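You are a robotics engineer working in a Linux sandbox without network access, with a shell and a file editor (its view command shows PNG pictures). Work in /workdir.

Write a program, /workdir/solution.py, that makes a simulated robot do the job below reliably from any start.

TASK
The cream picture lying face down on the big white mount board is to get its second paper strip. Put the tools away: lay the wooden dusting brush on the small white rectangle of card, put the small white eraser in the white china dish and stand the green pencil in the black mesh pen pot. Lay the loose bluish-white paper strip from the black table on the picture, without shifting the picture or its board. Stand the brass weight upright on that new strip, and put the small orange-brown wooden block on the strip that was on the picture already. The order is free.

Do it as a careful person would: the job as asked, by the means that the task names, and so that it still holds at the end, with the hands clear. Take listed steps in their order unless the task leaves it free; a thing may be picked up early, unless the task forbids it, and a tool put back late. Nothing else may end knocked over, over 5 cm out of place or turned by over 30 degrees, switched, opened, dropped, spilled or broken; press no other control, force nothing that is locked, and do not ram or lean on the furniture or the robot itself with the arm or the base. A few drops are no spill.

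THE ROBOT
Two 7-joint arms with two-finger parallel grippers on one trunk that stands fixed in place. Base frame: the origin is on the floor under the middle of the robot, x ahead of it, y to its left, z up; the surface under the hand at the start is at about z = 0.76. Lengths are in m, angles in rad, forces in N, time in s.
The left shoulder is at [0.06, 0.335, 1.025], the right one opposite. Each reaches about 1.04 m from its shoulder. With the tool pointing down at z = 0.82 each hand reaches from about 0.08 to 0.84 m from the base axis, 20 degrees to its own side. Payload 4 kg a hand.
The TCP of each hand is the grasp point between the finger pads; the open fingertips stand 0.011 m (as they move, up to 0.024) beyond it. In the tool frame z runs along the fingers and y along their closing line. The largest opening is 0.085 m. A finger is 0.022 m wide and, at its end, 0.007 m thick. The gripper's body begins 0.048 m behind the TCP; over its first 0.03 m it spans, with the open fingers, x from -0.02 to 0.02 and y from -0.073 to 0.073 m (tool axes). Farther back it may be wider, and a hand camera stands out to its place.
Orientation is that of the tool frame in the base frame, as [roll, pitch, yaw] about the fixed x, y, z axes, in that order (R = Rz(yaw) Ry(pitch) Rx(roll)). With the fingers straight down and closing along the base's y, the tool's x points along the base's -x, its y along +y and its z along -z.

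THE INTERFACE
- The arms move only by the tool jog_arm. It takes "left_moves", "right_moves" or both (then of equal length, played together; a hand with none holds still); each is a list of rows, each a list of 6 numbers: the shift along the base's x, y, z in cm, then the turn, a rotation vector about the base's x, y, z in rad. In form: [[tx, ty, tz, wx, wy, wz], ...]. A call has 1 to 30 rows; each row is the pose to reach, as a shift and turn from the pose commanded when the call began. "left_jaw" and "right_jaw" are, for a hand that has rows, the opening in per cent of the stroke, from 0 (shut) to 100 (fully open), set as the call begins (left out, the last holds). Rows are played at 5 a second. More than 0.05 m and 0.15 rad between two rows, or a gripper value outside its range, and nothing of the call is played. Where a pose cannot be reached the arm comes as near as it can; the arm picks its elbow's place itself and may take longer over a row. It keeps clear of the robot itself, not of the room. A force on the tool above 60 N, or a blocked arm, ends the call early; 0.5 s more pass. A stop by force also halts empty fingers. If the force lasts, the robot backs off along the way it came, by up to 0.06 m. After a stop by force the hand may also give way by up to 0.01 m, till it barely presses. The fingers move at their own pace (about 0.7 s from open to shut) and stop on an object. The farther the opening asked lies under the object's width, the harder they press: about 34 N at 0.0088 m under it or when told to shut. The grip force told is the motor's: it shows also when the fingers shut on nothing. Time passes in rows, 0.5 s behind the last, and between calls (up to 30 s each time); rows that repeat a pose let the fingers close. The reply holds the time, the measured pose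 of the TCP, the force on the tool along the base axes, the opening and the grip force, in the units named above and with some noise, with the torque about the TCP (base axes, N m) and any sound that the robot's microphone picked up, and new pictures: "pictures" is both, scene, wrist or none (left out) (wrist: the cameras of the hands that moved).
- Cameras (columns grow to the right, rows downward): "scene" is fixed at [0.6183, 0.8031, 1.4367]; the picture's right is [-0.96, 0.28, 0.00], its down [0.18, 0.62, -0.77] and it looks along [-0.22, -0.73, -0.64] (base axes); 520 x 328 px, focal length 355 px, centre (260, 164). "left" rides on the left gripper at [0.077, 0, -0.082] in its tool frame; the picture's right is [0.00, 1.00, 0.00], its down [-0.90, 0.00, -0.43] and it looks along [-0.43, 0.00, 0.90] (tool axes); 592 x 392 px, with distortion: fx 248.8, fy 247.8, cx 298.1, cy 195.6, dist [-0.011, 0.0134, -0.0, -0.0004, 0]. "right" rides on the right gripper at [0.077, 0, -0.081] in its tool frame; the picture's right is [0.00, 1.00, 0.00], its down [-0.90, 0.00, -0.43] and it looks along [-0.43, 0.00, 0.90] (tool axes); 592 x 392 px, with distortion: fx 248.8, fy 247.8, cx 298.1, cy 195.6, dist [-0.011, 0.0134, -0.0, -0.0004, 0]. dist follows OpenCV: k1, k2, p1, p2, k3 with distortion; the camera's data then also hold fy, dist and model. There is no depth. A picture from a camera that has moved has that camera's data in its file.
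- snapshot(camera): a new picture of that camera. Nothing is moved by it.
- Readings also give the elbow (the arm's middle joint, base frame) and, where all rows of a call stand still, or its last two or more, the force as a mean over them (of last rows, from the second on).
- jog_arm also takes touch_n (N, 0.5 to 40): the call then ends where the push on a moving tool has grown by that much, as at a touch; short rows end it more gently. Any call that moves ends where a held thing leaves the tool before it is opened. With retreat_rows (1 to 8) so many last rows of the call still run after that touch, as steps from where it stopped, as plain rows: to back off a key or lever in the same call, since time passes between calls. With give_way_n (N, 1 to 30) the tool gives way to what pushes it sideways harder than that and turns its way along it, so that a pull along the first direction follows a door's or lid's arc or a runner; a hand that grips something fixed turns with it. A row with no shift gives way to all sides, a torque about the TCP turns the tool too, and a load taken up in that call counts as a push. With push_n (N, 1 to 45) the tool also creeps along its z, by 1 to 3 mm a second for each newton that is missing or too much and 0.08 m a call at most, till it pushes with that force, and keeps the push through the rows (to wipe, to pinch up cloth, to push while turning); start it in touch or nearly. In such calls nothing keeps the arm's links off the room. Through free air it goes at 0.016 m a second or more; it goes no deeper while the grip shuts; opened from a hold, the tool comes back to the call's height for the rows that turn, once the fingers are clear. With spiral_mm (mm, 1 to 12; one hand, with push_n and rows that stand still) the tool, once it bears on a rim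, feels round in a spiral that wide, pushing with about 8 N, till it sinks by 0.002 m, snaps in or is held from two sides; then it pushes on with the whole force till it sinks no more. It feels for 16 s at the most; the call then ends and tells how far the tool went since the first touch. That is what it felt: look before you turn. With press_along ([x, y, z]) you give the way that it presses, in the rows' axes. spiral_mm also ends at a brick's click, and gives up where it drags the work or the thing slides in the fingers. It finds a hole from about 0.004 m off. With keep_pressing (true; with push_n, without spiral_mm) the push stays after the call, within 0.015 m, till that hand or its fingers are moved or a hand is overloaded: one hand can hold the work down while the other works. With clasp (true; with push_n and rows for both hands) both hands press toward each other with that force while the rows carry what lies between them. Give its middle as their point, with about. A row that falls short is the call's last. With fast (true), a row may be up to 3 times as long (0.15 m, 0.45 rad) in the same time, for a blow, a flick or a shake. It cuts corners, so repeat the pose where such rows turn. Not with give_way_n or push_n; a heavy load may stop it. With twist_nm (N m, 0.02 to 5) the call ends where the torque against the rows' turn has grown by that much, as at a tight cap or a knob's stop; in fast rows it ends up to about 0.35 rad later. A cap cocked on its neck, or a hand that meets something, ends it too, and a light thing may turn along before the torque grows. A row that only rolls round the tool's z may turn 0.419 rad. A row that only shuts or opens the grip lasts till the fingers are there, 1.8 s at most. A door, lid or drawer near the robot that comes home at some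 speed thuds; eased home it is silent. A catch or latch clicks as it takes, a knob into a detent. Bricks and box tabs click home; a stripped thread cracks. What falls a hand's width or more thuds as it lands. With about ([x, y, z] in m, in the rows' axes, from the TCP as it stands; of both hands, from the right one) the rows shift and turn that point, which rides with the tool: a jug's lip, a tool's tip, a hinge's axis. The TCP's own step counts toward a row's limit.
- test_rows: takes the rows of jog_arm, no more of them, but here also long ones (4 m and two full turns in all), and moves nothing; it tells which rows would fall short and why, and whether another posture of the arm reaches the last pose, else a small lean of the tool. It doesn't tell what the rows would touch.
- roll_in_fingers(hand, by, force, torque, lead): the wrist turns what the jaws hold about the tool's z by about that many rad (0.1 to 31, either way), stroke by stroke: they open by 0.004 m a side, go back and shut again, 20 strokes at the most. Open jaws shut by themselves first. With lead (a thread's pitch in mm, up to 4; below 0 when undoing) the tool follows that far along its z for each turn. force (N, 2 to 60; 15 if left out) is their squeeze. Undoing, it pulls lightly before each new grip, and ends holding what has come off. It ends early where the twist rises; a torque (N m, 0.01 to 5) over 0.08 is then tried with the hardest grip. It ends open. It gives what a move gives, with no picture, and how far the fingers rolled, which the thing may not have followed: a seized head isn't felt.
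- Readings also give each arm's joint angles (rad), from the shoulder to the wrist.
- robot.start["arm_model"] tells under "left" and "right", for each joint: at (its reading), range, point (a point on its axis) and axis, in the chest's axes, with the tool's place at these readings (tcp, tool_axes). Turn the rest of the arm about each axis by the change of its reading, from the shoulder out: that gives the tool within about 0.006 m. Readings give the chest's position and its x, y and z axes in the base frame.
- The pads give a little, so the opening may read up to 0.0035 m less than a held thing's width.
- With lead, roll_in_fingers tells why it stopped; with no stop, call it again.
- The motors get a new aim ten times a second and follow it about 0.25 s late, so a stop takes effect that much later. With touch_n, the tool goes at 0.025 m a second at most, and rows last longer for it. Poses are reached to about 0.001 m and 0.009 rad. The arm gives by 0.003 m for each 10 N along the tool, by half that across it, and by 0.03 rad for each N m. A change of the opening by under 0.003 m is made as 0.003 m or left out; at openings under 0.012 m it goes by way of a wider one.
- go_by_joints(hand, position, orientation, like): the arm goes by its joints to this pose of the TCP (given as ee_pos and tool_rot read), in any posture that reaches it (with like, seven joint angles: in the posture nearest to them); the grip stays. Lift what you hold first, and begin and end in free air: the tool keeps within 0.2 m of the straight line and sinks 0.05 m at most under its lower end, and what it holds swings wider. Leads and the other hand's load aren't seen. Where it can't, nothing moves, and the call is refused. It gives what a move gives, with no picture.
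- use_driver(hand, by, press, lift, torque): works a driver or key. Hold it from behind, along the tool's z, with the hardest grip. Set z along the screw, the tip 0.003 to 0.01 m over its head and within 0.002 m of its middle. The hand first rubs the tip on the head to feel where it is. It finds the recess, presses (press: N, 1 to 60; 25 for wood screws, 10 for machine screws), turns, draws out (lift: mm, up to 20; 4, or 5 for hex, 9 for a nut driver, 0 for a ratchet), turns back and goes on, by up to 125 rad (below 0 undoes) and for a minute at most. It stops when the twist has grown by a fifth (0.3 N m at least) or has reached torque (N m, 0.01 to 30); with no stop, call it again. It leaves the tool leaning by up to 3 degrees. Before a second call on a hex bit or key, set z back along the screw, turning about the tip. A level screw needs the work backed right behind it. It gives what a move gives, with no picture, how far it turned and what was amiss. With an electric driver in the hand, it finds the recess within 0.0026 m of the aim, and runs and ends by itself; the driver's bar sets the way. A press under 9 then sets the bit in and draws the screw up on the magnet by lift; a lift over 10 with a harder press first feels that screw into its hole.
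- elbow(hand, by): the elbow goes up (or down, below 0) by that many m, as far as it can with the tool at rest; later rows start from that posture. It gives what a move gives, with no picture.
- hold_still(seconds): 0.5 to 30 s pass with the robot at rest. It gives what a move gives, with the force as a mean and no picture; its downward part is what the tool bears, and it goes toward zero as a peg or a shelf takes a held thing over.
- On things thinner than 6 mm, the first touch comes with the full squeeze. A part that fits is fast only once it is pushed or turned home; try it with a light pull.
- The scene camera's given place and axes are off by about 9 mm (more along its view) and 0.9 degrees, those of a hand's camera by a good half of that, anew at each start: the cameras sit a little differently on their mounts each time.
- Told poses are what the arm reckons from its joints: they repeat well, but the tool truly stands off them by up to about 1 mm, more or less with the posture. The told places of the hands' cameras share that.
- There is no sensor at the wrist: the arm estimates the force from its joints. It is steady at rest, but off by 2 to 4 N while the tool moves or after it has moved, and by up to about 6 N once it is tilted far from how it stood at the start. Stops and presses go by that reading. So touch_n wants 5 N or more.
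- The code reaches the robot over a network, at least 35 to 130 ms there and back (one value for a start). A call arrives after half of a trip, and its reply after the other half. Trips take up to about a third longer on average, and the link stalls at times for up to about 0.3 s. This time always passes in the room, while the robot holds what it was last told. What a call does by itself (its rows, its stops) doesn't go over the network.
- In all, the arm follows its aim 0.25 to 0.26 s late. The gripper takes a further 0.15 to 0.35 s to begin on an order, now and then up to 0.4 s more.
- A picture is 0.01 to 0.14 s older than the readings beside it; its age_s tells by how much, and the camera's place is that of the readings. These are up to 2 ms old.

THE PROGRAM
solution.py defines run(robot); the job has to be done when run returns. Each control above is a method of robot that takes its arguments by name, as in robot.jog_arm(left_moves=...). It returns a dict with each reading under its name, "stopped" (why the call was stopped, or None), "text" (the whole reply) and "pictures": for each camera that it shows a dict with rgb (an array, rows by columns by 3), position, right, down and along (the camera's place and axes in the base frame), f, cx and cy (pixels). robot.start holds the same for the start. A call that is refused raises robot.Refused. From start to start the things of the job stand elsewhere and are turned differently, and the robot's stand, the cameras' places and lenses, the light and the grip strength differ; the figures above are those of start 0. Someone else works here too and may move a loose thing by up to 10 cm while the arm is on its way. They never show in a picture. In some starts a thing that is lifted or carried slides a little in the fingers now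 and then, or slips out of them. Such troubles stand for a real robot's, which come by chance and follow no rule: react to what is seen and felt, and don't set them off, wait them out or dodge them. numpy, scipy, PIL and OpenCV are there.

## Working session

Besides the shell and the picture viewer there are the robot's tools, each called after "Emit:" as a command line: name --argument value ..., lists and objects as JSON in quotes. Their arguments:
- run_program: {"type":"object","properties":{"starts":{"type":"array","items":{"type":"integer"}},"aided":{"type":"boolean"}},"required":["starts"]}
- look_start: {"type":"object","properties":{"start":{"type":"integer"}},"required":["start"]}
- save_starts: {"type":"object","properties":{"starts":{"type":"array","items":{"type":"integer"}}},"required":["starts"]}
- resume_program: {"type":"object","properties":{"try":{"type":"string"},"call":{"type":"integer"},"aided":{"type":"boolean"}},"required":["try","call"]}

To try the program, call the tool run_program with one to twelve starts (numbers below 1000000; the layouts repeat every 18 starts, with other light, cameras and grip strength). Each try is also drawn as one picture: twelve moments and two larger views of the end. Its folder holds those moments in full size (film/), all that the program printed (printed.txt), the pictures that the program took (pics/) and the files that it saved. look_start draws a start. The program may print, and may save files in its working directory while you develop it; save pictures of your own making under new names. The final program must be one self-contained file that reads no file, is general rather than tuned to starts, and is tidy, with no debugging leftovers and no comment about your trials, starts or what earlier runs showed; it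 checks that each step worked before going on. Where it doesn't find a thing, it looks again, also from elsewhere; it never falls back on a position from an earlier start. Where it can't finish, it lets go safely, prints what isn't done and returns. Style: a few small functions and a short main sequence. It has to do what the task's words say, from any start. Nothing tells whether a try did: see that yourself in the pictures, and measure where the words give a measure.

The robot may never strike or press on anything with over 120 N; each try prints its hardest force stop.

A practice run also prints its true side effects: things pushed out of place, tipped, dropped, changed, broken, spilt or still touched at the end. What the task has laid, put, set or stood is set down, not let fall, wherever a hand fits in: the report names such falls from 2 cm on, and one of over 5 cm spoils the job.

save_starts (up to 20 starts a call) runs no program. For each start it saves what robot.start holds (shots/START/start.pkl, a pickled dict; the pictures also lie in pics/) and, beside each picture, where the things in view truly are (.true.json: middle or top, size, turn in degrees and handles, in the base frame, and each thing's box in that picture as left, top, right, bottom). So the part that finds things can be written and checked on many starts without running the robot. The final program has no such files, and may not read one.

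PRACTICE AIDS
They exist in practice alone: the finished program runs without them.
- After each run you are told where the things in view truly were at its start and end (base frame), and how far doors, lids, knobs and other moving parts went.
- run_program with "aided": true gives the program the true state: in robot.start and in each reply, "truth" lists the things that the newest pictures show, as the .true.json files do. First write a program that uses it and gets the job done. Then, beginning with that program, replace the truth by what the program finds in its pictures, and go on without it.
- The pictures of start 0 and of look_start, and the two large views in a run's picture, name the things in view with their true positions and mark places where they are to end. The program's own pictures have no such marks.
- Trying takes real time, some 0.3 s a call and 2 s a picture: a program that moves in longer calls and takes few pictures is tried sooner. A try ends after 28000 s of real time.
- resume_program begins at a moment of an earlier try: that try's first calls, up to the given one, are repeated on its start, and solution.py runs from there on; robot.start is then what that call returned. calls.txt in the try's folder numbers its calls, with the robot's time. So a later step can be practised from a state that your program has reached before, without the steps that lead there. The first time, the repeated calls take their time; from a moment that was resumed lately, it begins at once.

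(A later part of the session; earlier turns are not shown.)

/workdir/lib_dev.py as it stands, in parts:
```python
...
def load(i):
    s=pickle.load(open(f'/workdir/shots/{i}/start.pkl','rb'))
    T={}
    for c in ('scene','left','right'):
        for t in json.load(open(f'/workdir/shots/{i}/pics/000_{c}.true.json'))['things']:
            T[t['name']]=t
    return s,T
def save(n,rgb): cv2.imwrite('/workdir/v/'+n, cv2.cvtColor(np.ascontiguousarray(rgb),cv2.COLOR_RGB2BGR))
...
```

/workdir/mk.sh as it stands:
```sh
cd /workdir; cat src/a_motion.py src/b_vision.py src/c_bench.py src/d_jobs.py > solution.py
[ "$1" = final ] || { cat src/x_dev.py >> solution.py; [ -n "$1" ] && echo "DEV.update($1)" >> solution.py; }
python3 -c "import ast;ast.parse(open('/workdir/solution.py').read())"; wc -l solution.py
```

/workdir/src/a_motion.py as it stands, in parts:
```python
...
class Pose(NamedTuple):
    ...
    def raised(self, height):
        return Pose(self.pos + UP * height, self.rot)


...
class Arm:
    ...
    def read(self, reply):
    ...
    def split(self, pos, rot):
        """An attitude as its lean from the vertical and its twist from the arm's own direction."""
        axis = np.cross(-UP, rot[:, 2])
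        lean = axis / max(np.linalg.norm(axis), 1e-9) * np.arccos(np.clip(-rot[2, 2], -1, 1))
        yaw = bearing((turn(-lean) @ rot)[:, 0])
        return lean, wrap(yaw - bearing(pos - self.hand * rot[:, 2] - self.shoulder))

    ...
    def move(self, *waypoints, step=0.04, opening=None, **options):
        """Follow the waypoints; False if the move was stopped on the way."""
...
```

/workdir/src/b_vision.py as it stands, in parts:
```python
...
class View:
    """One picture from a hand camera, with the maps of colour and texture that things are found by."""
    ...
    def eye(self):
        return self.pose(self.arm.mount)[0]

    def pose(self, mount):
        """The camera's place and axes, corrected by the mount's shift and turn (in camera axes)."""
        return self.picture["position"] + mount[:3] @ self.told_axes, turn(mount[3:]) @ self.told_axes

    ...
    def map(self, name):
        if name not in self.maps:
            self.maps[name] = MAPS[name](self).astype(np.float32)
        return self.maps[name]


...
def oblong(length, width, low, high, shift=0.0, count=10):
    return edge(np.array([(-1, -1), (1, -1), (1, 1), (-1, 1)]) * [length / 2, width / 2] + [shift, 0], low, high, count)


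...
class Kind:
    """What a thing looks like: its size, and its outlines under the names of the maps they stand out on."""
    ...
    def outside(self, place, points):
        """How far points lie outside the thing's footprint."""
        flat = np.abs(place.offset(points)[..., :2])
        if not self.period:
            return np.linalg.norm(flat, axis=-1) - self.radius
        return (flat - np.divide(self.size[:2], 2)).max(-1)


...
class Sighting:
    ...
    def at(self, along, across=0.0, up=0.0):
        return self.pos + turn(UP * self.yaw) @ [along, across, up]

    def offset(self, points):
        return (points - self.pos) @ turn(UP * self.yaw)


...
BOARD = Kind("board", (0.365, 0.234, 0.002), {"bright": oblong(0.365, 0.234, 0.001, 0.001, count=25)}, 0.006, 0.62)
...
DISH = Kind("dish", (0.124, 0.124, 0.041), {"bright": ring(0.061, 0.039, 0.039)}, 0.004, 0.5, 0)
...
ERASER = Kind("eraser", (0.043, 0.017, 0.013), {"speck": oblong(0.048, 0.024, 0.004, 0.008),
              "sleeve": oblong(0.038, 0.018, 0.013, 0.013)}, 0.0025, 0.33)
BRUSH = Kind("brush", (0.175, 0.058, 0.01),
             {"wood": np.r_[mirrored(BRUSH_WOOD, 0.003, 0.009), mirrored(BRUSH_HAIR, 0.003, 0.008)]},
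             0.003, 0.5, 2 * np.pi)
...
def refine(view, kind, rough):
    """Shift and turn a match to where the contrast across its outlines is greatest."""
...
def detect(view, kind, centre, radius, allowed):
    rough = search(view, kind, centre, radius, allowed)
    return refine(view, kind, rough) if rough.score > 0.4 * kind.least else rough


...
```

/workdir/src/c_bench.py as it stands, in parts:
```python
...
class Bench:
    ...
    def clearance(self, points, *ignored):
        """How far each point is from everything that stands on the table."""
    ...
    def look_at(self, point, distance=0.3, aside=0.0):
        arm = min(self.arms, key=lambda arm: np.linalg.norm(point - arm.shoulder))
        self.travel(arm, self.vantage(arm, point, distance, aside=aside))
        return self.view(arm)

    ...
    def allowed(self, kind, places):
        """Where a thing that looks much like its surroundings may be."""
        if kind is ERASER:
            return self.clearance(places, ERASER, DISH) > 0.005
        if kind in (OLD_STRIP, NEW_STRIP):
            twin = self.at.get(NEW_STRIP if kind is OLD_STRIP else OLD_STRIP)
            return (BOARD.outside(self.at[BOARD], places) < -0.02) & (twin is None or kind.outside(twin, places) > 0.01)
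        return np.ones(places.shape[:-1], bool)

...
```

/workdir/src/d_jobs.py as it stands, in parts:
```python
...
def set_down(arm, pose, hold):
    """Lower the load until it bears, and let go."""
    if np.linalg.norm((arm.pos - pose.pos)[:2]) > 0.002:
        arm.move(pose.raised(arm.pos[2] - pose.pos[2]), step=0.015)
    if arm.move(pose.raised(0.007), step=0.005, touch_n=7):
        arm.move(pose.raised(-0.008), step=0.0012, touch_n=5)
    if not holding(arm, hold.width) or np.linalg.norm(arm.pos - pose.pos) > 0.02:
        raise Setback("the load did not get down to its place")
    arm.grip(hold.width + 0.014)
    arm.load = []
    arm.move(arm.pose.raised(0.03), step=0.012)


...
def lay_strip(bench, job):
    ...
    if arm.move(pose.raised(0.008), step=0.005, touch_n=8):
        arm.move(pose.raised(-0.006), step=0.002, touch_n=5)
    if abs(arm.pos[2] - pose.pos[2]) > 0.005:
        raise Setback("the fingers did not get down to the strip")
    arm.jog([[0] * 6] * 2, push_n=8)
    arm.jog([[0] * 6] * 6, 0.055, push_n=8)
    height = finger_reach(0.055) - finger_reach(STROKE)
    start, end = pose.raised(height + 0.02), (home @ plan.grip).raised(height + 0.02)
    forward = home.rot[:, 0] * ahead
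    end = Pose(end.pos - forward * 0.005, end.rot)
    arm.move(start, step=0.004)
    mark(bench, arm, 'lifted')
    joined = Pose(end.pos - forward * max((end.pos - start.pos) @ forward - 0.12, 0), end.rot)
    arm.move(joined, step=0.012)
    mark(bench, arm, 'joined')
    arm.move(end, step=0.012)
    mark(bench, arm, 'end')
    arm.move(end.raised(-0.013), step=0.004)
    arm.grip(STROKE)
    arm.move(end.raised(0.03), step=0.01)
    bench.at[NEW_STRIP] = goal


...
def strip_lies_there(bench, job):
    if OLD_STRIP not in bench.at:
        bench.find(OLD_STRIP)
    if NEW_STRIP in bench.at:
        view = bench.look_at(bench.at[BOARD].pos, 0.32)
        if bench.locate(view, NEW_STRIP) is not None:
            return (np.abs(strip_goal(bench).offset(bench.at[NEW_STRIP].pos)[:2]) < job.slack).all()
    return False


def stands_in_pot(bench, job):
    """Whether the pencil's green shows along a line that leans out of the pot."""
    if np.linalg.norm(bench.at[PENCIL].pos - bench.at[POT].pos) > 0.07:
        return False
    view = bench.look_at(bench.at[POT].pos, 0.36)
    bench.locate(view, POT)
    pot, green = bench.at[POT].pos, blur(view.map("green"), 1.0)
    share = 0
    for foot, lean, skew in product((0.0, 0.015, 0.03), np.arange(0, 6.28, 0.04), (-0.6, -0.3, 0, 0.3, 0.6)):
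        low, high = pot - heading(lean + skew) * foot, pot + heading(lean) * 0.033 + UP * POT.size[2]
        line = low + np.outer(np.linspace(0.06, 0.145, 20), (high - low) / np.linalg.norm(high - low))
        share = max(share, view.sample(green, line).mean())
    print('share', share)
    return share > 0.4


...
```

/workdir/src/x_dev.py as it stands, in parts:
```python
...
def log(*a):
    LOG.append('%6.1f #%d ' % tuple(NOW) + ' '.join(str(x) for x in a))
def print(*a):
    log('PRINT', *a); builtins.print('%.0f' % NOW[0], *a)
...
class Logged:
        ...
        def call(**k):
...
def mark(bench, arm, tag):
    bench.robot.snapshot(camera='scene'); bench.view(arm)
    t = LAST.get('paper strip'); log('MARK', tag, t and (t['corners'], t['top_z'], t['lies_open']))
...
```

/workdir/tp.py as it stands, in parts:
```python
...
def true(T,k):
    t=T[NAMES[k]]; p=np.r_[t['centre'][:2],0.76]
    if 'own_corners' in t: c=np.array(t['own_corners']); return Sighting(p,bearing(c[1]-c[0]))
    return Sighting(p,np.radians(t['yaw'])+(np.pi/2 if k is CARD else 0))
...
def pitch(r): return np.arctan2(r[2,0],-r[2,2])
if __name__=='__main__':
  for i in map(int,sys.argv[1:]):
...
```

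View /workdir/runs/009_start0/film.png

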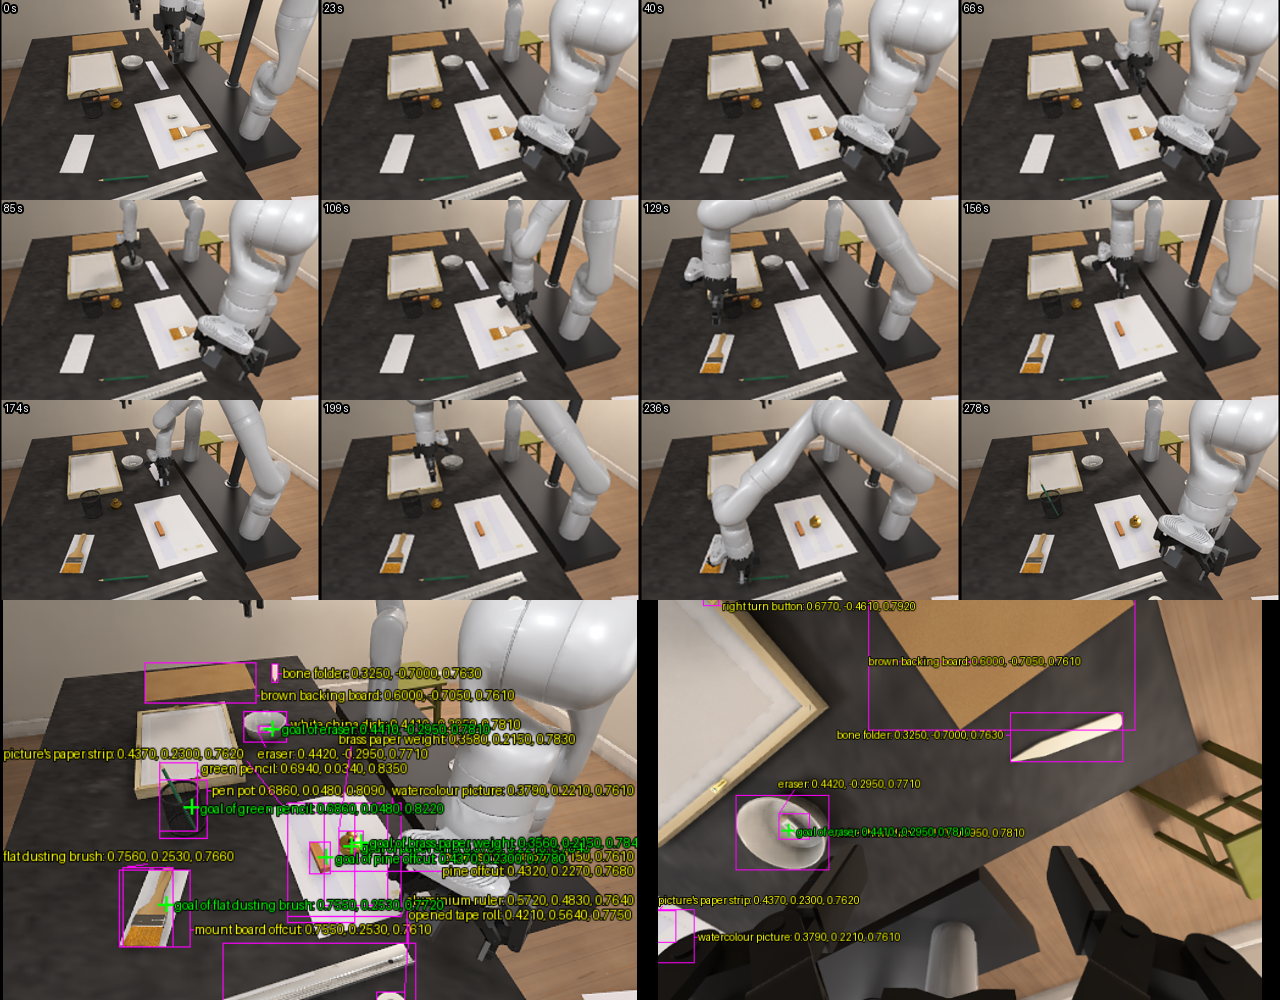

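```bash
cd /workdir; cut -c1-230 runs/009_start0/log.txt | sed -n '150,$p'; grep -E "PLAN|locate|PRINT|MARK|stopped|truth (water|pict)" runs/009_start8/log.txt | cut -c1-170
cat > vv.py <<'E'
# vv.py folder cols scale call... [map names]: montage of saved views
import sys,pickle,types,numpy as np,cv2
from lib_dev import save
from tp import M
from M import *
class A: pass
def view_of(v):
    a=A(); a.pos,a.rot,a.opening,a.load,a.mount=v['pos'],v['rot'],v['opening'],v['load'],v['mount']; a.pose=Pose(a.pos,a.rot); a.name=v['hand']
    w=View(v['pic'],a); w.call=v['call']; w.truth=v['truth']; w.at=v['at']; return w
def views(f): return {v['call']:v for v in pickle.load(open(f'/workdir/runs/{f}/views.pkl','rb'))}
if __name__=='__main__':
    cols,sc=int(sys.argv[1]),float(sys.argv[2]); ims=[]
    for a in sys.argv[3:]:
        if '_' in a: V=views(a); continue
        c,*maps=a.split(':'); w=view_of(V[int(c)])
        im=w.picture['rgb'].copy(); im[(w.clear>0)^(cv2.erode(w.clear,np.ones((3,3)))>0)]=(255,0,0)
        for im in [im]+[(np.dstack([w.map(m) for m in (n.split('+')*3)[:3]])*255).astype('u1') for n in maps]:
            im=cv2.resize(im,None,fx=sc,fy=sc,interpolation=cv2.INTER_AREA if sc<1 else cv2.INTER_CUBIC); cv2.putText(im,a,(4,14),0,0.5,(255,255,0),1); ims.append(im)
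    while len(ims)%cols: ims.append(ims[0]*0)
    save('m.png',np.vstack([np.hstack(ims[i:i+cols]) for i in range(0,len(ims),cols)]))
E
python3 vv.py 3 0.85 009_start0 35:speck+sleeve 49 66 108 116:bluish 85 92
```

```text
 228.5 #117 go_by_joints l 0 {} [0.6646, 0.3968, 0.9419] w0.0853 F [-1, -2, -1] q [-0.1, 0.8, 0.0, 1.0, -0.0, 1.4, 0.3] 
 228.5 #118   locate pencil moved 0.0016 score 0.64 [0.6147, 0.4053] yaw 349 err 1.7 -0.7
 230.3 #119 jog_arm l 5 {'left_jaw': 58.8} [0.6631, 0.3953, 0.845] w0.0504 F [-1, 1, 0] q [-0.1, 0.9, 0.0, 1.1, 0.0, 1.1, 0.3] 
 230.3 #120   locate pencil moved 0.0012 score 0.63 [0.6137, 0.4056] yaw 349 err 0.7 -0.4
 231.8 #121 jog_arm l 1 {'left_jaw': 32.4} [0.6634, 0.396, 0.8354] w0.0273 F [-1, -1, 0] q [-0.1, 0.9, -0.0, 1.2, -0.0, 1.1, 0.3] 
 234.6 #122 jog_arm l 11 {'touch_n': 8} [0.6629, 0.3961, 0.7841] w0.0273 F [0, 1, 0] q [-0.1, 1.0, -0.0, 1.2, -0.0, 1.0, 0.3] 
 235.7 #123 jog_arm l 1 {'left_jaw': 0.0} [0.6629, 0.3962, 0.7844] w0.0083 F [1, 1, -1] q [-0.1, 1.0, 0.0, 1.2, -0.0, 1.0, 0.3] 
 241.4 #124 jog_arm l 25 {} [0.6927, 0.037, 1.0182] w0.0083 F [0, -2, 0] q [-0.5, 1.1, -1.2, 1.6, -0.2, 0.1, 1.4] 
 241.4 #124    truth green pencil [0.613, 0.406, 0.764] -> [0.694, 0.035, 0.963] yaw -11.0 -60.0 tilt 70 None
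 241.4 #125   locate pen pot None [0.6868, 0.0471] yaw 0 err 0.8 -0.9
 249.0 #126 go_by_joints r 0 {} [0.5257, -0.0515, 0.9575] w0.0853 F [2, -2, -2] q [0.5, 0.6, -0.0, 2.5, 0.0, -1.1, 0.0] 
 249.0 #127   locate pen pot moved 0.0015 score 0.41 [0.6853, 0.0476] yaw 0 err -0.7 -0.4
 254.3 #128 jog_arm l 23 {'touch_n': 7} [0.6918, 0.0371, 0.9044] w0.0083 F [0, -2, 0] q [-0.5, 1.4, -1.2, 1.7, -0.1, -0.0, 1.5] 
 254.3 #128    truth green pencil [0.694, 0.035, 0.963] -> [0.692, 0.036, 0.849] yaw -60.0 -60.0 tilt 70 None
 256.6 #129 jog_arm l 13 {'touch_n': 5} [0.6913, 0.0372, 0.8999] w0.0083 F [0, -3, 1] q [-0.5, 1.4, -1.2, 1.7, -0.1, -0.0, 1.5] stopped in row 8 (left hand): the force on the tool changed by as much as was asked; the c
 256.6 #129    truth green pencil [0.692, 0.036, 0.849] -> [0.692, 0.036, 0.845] yaw -60.0 -60.0 tilt 70 None
 257.9 #130 jog_arm l 1 {'left_jaw': 25.3} [0.6913, 0.0372, 0.8998] w0.0216 F [0, -3, 0] q [-0.5, 1.4, -1.2, 1.7, -0.1, -0.0, 1.5] 
 257.9 #130    truth green pencil [0.692, 0.036, 0.845] -> [0.694, 0.034, 0.835] yaw -60.0 -60.0 tilt 55 None
 259.1 #131 jog_arm l 3 {} [0.6912, 0.0375, 0.9299] w0.0221 F [-2, -2, 0] q [-0.5, 1.3, -1.2, 1.7, -0.1, -0.0, 1.5] 
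 266.6 #132 go_by_joints r 0 {} [0.401, -0.5851, 1.0252] w0.0853 F [3, 0, -1] q [-0.6, 0.3, 0.0, 1.6, -0.0, 1.3, 0.1] 
 267.3 #133 jog_arm l 1 {} [0.6907, 0.0371, 0.96] w0.0221 F [-1, -2, 0] q [-0.5, 1.2, -1.2, 1.7, -0.1, 0.0, 1.4] 
 272.4 #134 go_by_joints l 0 {} [0.6483, 0.0645, 1.0251] w0.0221 F [-1, 0, -1] q [0.4, 0.7, -0.0, 0.9, 0.0, 1.3, 0.0] 
 274.1 #135 jog_arm l 1 {'left_jaw': 100.0} [0.6488, 0.0642, 1.0246] w0.0848 F [-1, -2, 1] q [0.4, 0.7, -0.0, 0.9, 0.0, 1.3, 0.0] 
 274.1 #136   locate pen pot moved 0.0005 score 0.54 [0.6855, 0.0471] yaw 0 err -0.5 -0.9
 274.1 #136 PRINT share 0.9999841
 277.8 #137 go_by_joints l 0 {} [0.3991, 0.5858, 1.0254] w0.0848 F [1, -2, 0] q [-0.6, 0.3, 0.0, 1.6, -0.0, 1.3, 0.1] 
 277.8 #137 PRINT All done.
  44.3 #16 PLAN eraser right cost 0.79 Hold(along=0, width=0.017, tips=0.003, cost=0.0) pitch 0.00
  64.6 #19   locate eraser moved 0.0036 score 0.42 [0.4519, 0.167] yaw 3 err -1.1 -1.0
  66.4 #21   locate eraser moved 0.0020 score 0.36 [0.4526, 0.1671] yaw -0 err -0.4 -0.9
  77.3 #26   locate dish moved 0.0022 score 0.50 [0.5356, -0.2045] yaw 0 err 1.6 -0.5
  82.8 #29 jog_arm r 13 {'touch_n': 5} [0.5353, -0.2045, 0.7937] w0.0161 F [1, 1, 1] q [0.2, 0.7, -0.1, 1.7, 0.1, 0.7, -0.1] stopped in row 8 (right hand): the force on t
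  89.6 #35   locate dish moved 0.0021 score 0.86 [0.5336, -0.2052] yaw 0 err -0.4 -1.2
  89.6 #35   locate eraser moved 0.0063 score 0.34 [0.535, -0.2049] yaw 14 err -2.0 -1.9
  89.6 #35 PLAN brush left cost 1.16 Hold(along=-0.035, width=0.018, tips=0.0015, cost=0.0) pitch 0.00
  95.7 #38   locate brush moved 0.0020 score 0.87 [0.4079, 0.2687] yaw -0 err -0.1 -1.3
  97.5 #40   locate brush moved 0.0004 score 0.79 [0.408, 0.2683] yaw -0 err -0.0 -1.7
 109.0 #45   locate card None [0.8742, 0.2664] yaw 95 err 1.2 -0.6
 114.1 #47 jog_arm l 13 {'touch_n': 5} [0.8635, 0.3013, 0.7924] w0.0211 F [0, -2, -1] q [-0.0, 1.3, -0.3, 0.5, 0.4, 1.1, 1.3] stopped in row 13 (left hand): the force on 
 124.1 #53   locate card moved 0.0005 score 0.79 [0.874, 0.2665] yaw 96 err 1.0 -0.5
 124.1 #53   locate brush moved 0.1738 score 0.76 [0.8737, 0.2637] yaw -84 err 0.7 -1.3
 127.3 #55   locate first strip moved 0.0006 score 0.80 [0.533, 0.2295] yaw 92 err 1.0 -0.5
 127.3 #55   locate block moved 0.0013 score 0.71 [0.6375, 0.198] yaw 141 err 0.5 -1.0
 127.3 #55 PLAN block left cost 0.49 Hold(along=0, width=0.02, tips=0.003, cost=0.0) pitch 0.00
 130.3 #57   locate block moved 0.0025 score 0.83 [0.6361, 0.1986] yaw 143 err -0.9 -0.4
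 132.0 #59   locate block moved 0.0007 score 0.81 [0.6355, 0.1987] yaw 143 err -1.5 -0.3
 139.7 #64   locate first strip None [0.533, 0.2295] yaw 92 err 1.0 -0.5
 144.0 #66 jog_arm l 12 {'touch_n': 5} [0.5329, 0.2293, 0.7879] w0.0199 F [0, 0, -2] q [0.1, 0.8, -0.2, 1.7, 0.2, 0.7, 1.1] stopped in row 10 (left hand): the force on th
 153.9 #72   locate first strip moved 0.0006 score 0.79 [0.5328, 0.2295] yaw 92 err 0.8 -0.5
 153.9 #72   locate block moved 0.0375 score 0.86 [0.532, 0.2264] yaw 92 err 0.0 -1.6
 157.4 #74   locate loose strip moved 0.0020 score 0.86 [0.4302, -0.1821] yaw 92 err 0.2 -2.1
 159.4 #76   locate loose strip moved 0.0006 score 0.49 [0.4301, -0.182] yaw 92 err 0.1 -2.0
 164.7 #79 jog_arm l 7 {'touch_n': 5} [0.4272, -0.0744, 0.7727] w0.0852 F [0, 0, 1] q [0.8, 0.9, 0.0, 1.5, -0.0, 0.8, -0.9] stopped in row 7 (left hand): the force on the
 169.3 #84 MARK lifted ([[0.457, -0.308, 0.761], [0.447, -0.041, 0.773], [0.4, -0.042, 0.773], [0.41, -0.31, 0.76]], 0.8, 0.98)
 172.3 #87 MARK joined ([[0.485, -0.189, 0.761], [0.489, 0.079, 0.778], [0.443, 0.076, 0.782], [0.438, -0.187, 0.761]], 0.809, 0.97)
 177.6 #90 MARK end ([[0.478, 0.083, 0.763], [0.477, 0.35, 0.779], [0.431, 0.347, 0.782], [0.431, 0.084, 0.762]], 0.81, 0.95)
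 184.6 #96   locate second strip moved 0.0089 score 0.75 [0.4556, 0.2132] yaw 92 err 0.6 -0.8
 184.6 #96 PLAN weight left cost 0.49 Hold(along=0, width=0.05, tips=0.003, cost=0.0) pitch 0.00
 188.5 #98   locate weight moved 0.0012 score 0.73 [0.6373, 0.0844] yaw 0 err -0.7 -0.6
 190.2 #100   locate weight moved 0.0006 score 0.65 [0.6366, 0.0845] yaw 0 err -1.4 -0.5
 199.4 #105   locate second strip moved 0.0019 score 0.41 [0.4569, 0.2136] yaw 91 err 1.9 -0.4
 204.6 #108 jog_arm l 13 {'touch_n': 5} [0.4569, 0.2134, 0.7844] w0.0499 F [0, 0, -3] q [0.4, 0.6, 0.2, 2.0, -0.2, 0.6, -0.2] stopped in row 11 (left hand): the force on 
 211.0 #114   locate second strip moved 0.0017 score 0.70 [0.4561, 0.2131] yaw 91 err 1.1 -0.9
 211.0 #114   locate weight moved 0.0027 score 0.87 [0.4593, 0.2128] yaw 0 err 0.3 -1.2
 211.0 #114 PLAN pencil left cost 0.43 Hold(along=0.05, width=0.0075, tips=0.0005, cost=0.0) pitch 0.00
 215.1 #116   locate pencil moved 0.0022 score 0.60 [0.778, 0.3832] yaw 184 err -2.0 -0.8
 216.9 #118   locate pencil moved 0.0008 score 0.58 [0.7775, 0.3826] yaw 184 err -2.5 -1.4
 228.7 #123   locate pen pot None [0.8447, 0.0657] yaw 0 err 0.7 -2.3
 234.5 #125   locate pen pot moved 0.0011 score 0.39 [0.8443, 0.0668] yaw 0 err 0.3 -1.2
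 241.7 #127 jog_arm l 13 {'touch_n': 5} [0.8475, 0.0552, 0.9041] w0.0072 F [-3, 2, 3] q [-0.1, 1.4, -0.3, 0.5, -1.0, 1.2, -1.4] stopped in row 7 (left hand): the force on
 257.7 #134   locate pen pot moved 0.0006 score 0.54 [0.8437, 0.0666] yaw 0 err -0.3 -1.4
 257.7 #134 PRINT share 0.99999535
 261.2 #135 PRINT All done.Traceback (most recent call last):
  File "/workdir/vv.py", line 15, in <module>
    c,*maps=a.split(':'); w=view_of(V[int(c)])
                                    ~^^^^^^^^
KeyError: 85
```

```bash
cd /workdir; python3 vv.py 3 0.85 009_start0 35:speck+sleeve 49 66 108 116:bluish 86 92 125 127 136
```

```text
(no output)
```

View /workdir/v/m.png

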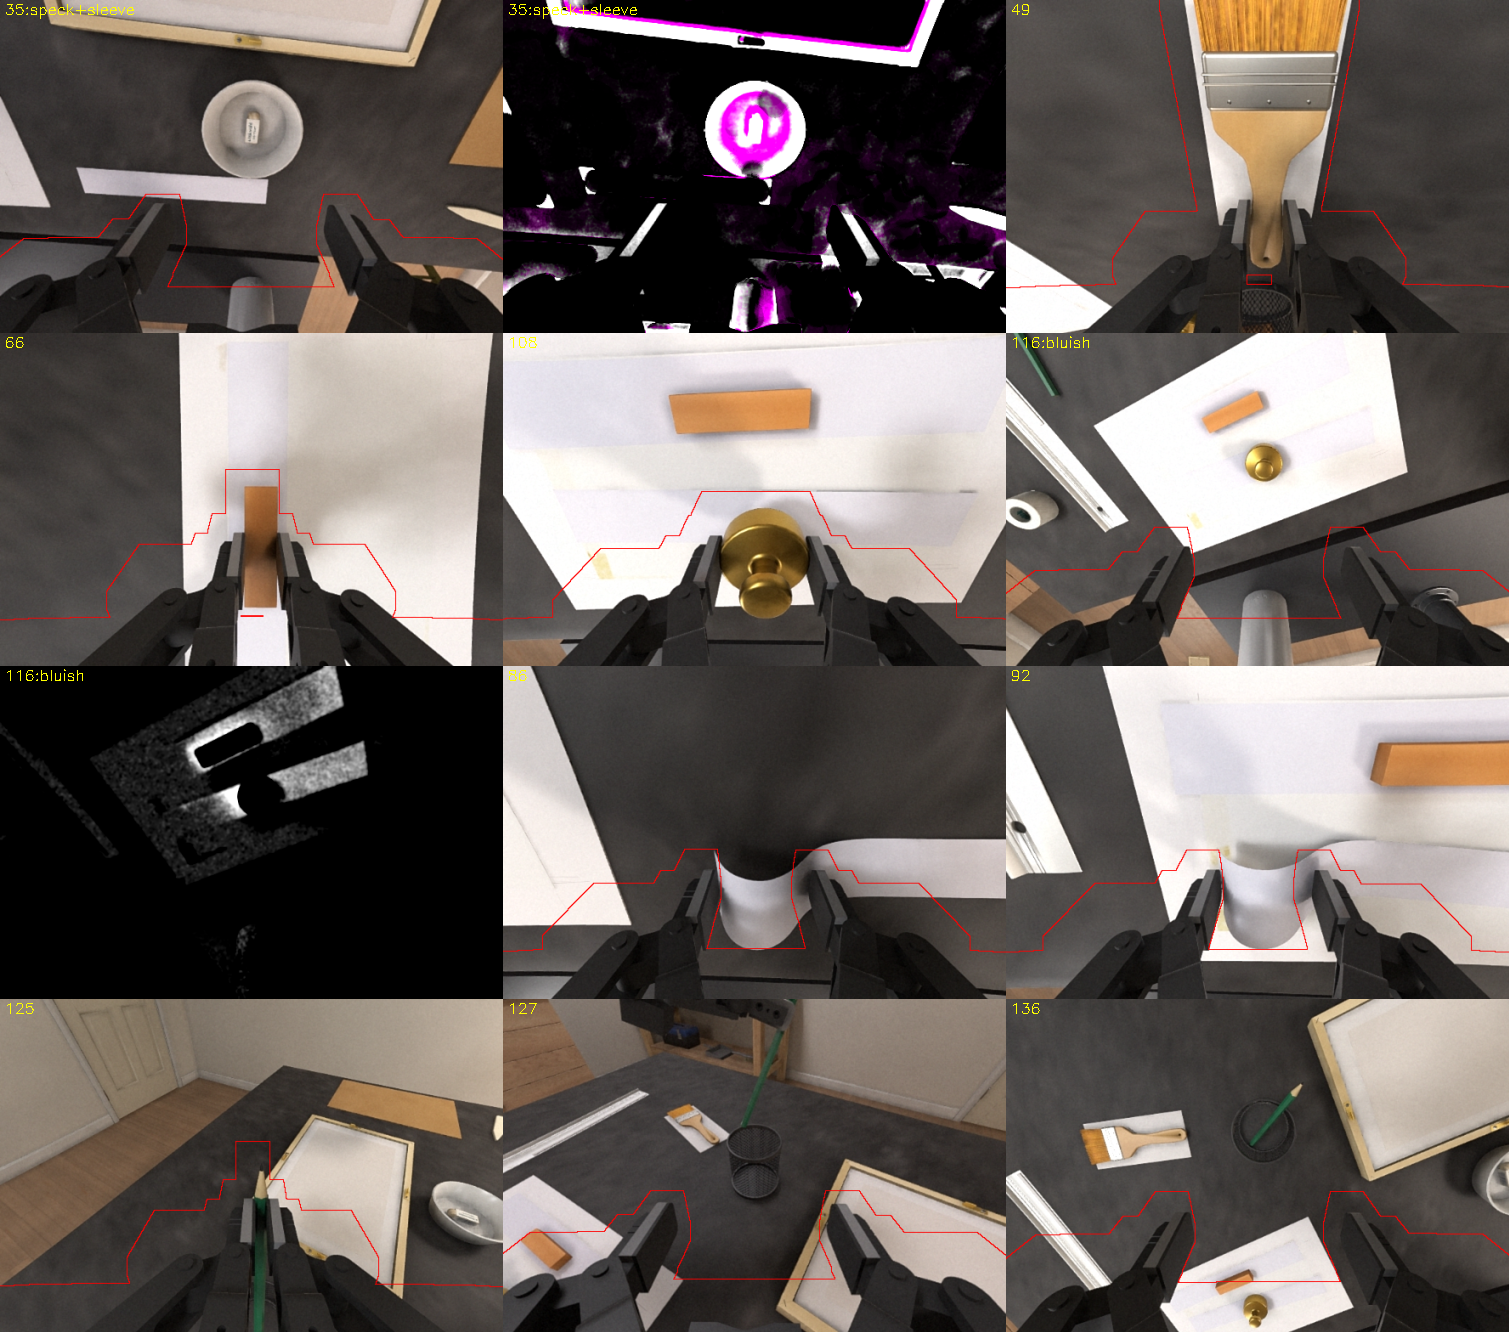

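```bash
cd /workdir; python3 - <<'E'
s=open('src/d_jobs.py').read()
s=s.replace('''    if arm.move(pose.raised(0.007), step=0.005, touch_n=7):
        arm.move(pose.raised(-0.008), step=0.0012, touch_n=5)
    if not holding''','''    if arm.move(pose.raised(0.012), step=0.005, touch_n=7):
        arm.move(pose.raised(0.002 if hold.width == 0.02 else -0.008), step=0.001, touch_n=5)
    if not holding''')
s=s.replace('''    joined = Pose(end.pos - forward * max((end.pos - start.pos) @ forward - 0.12, 0), end.rot)
    arm.move(joined, step=0.012)
    mark(bench, arm, 'joined')
''','')
s=s.replace("end = Pose(end.pos - forward * 0.005, end.rot)\n","")
s=s.replace("    forward = home.rot[:, 0] * ahead\n    ","")
s=s.replace("bench.look_at(bench.at[BOARD].pos, 0.32)","bench.look_at(bench.at[BOARD].pos, 0.27)")
s=s.replace("    print('share', share)\n","    log('share', share)\n")
open('src/d_jobs.py','w').write(s)
s=open('src/c_bench.py').read()
s=s.replace('''            return self.clearance(places, ERASER, DISH) > 0.005
''','''            return (self.clearance(places, ERASER) > 0.005) | (DISH in self.at and DISH.outside(self.at[DISH], places) < -0.03)
''')
open('src/c_bench.py','w').write(s)
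E
cat > te.py <<'E'
from vv import *
from tp import true
import itertools,glob
K={'both':ERASER,'sl':Kind('e',ERASER.size,{'sleeve':oblong(0.038,0.018,0.013,0.013)},0.0025,0.2),'sl2':Kind('e',ERASER.size,{'sleeve':oblong(0.036,0.018,0.014,0.014)},0.002,0.2)}
for f in sys.argv[1:]:
  for c,v in views(f).items():
    if c>45 or 'eraser' not in v['truth']: continue
    w=view_of(v); T=v['truth']; e=true(T,ERASER); d=true(T,DISH); br=true(T,BRUSH); b=true(T,BOARD)
    if T['eraser']['centre'][2]>0.78: continue
    ok=lambda q:((BOARD.outside(b,q)<0.05)&(BRUSH.outside(br,q)>0.005))|(DISH.outside(d,q)<-0.03)
    o=''
    for n,k in K.items():
        t=refine(w,k,e); fl=detect(w,k,w.eye,0.3,lambda q:ok(q)&(np.linalg.norm(q-e.pos,axis=-1)>0.035))
        o+=' | %s %.2f (%.0f,%.0f,%.0f) f%.2f%s'%(n,t.score,*(e.offset(t.pos)[:2]*1000),np.degrees(t.yaw-e.yaw),fl.score,'D' if DISH.outside(d,fl.pos)<0 else ' ')
    print(f,c,'h%.2f'%(w.eye[2]-.76),'dish' if DISH.outside(d,e.pos)<0 else '    ',o)
E
python3 te.py 009_start0 009_start8; sed -n '/^def lay_strip/,/NEW_STRIP/p' src/d_jobs.py | tail -16; bash mk.sh
```

```text
009_start0 3 h0.40       | both 0.24 (1,-14,6) f0.15  | sl 0.28 (-1,-6,-0) f0.20  | sl2 0.29 (1,-6,-1) f0.23 
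009_start0 5 h0.40       | both 0.00 (0,0,0) f0.00D | sl 0.00 (0,0,0) f0.00D | sl2 0.00 (0,0,0) f0.00 
009_start0 8 h0.40       | both 0.20 (-1,-5,6) f0.14  | sl 0.19 (-1,-7,-0) f0.35  | sl2 0.20 (-1,-7,-0) f0.28 
009_start0 10 h0.40       | both 0.00 (0,0,0) f0.10  | sl 0.00 (0,0,0) f0.08  | sl2 0.00 (0,0,0) f0.09 
009_start0 13 h0.36       | both 0.47 (-1,1,1) f0.27  | sl 0.53 (-2,1,-1) f0.37  | sl2 0.55 (-2,1,-1) f0.35 
009_start0 16 h0.30       | both 0.55 (-8,4,3) f0.09  | sl 0.30 (3,4,-3) f0.03  | sl2 0.30 (1,4,-2) f0.03 
009_start0 19 h0.27       | both 0.45 (-1,-1,1) f0.01  | sl 0.47 (-5,-0,-2) f0.48  | sl2 0.49 (-3,-1,-1) f0.44 
009_start0 21 h0.17       | both 0.46 (-0,-1,-2) f0.20  | sl 0.50 (-0,-1,-0) f0.13  | sl2 0.47 (-0,-1,-2) f0.13 
009_start0 35 h0.29 dish  | both 0.30 (-3,-1,0) f0.22  | sl 0.57 (-3,-1,0) f0.27  | sl2 0.47 (-0,-1,-2) f0.26 
009_start0 37 h0.29 dish  | both 0.30 (-3,-1,-0) f0.22  | sl 0.57 (-3,-1,-0) f0.29  | sl2 0.48 (-0,-1,-2) f0.27 
009_start0 39 h0.35 dish  | both 0.33 (-4,-2,3) f0.07  | sl 0.63 (-4,-2,2) f0.01  | sl2 0.61 (-5,-2,3) f0.01 
009_start0 42 h0.26 dish  | both 0.00 (0,0,0) f0.05  | sl 0.00 (0,0,0) f0.29  | sl2 0.00 (0,0,0) f0.20 
009_start0 44 h0.16 dish  | both 0.00 (0,0,0) f0.01  | sl 0.00 (0,0,0) f0.11  | sl2 0.00 (0,0,0) f0.05 
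009_start8 3 h0.40       | both 0.36 (-4,-10,7) f0.21  | sl 0.22 (-4,-1,2) f0.23  | sl2 0.17 (4,-3,-5) f0.21 
009_start8 5 h0.40       | both 0.00 (0,0,0) f0.32  | sl 0.00 (0,0,0) f0.39  | sl2 0.00 (0,0,0) f0.38 
009_start8 8 h0.40       | both 0.34 (-2,-5,-2) f0.21  | sl 0.37 (-3,-5,-2) f0.29  | sl2 0.35 (-1,-4,3) f0.27 
009_start8 10 h0.40       | both 0.00 (0,0,0) f0.18  | sl 0.00 (0,0,0) f0.26  | sl2 0.00 (0,0,0) f0.26 
009_start8 13 h0.36       | both 0.49 (-0,-5,-0) f0.05  | sl 0.52 (-3,-5,-0) f0.08  | sl2 0.55 (-1,-5,-1) f0.07 
009_start8 16 h0.30       | both 0.60 (-8,1,2) f0.06  | sl 0.67 (-8,1,-1) f0.09  | sl2 0.70 (-8,1,-0) f0.09 
009_start8 19 h0.26       | both 0.42 (-1,-1,-2) f0.26  | sl 0.44 (-5,0,-3) f0.46  | sl2 0.46 (-4,0,-2) f0.45 
009_start8 21 h0.17       | both 0.36 (-0,-1,-5) f0.23  | sl 0.33 (2,-1,-3) f0.09  | sl2 0.39 (-4,-0,-3) f0.09 
009_start8 35 h0.30 dish  | both 0.34 (-2,-1,-1) f0.20  | sl 0.65 (-3,-1,-0) f0.27  | sl2 0.64 (-4,-1,1) f0.29 
009_start8 38 h0.26 dish  | both 0.00 (0,0,0) f0.26  | sl 0.00 (0,0,0) f0.35  | sl2 0.00 (0,0,0) f0.21 
009_start8 40 h0.17 dish  | both 0.00 (0,0,0) f0.09  | sl 0.00 (0,0,0) f0.16  | sl2 0.00 (0,0,0) f0.17 
009_start8 45 h0.14 dish  | both 0.00 (0,0,0) f0.00  | sl 0.00 (0,0,0) f0.00  | sl2 0.00 (0,0,0) f0.00 
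    if arm.move(pose.raised(0.008), step=0.005, touch_n=8):
        arm.move(pose.raised(-0.006), step=0.002, touch_n=5)
    if abs(arm.pos[2] - pose.pos[2]) > 0.005:
        raise Setback("the fingers did not get down to the strip")
    arm.jog([[0] * 6] * 2, push_n=8)
    arm.jog([[0] * 6] * 6, 0.055, push_n=8)
    height = finger_reach(0.055) - finger_reach(STROKE)
    start, end = pose.raised(height + 0.02), (home @ plan.grip).raised(height + 0.02)
    arm.move(start, step=0.004)
    mark(bench, arm, 'lifted')
    arm.move(end, step=0.012)
    mark(bench, arm, 'end')
    arm.move(end.raised(-0.013), step=0.004)
    arm.grip(STROKE)
    arm.move(end.raised(0.03), step=0.01)
    bench.at[NEW_STRIP] = goal
1013 solution.py
```

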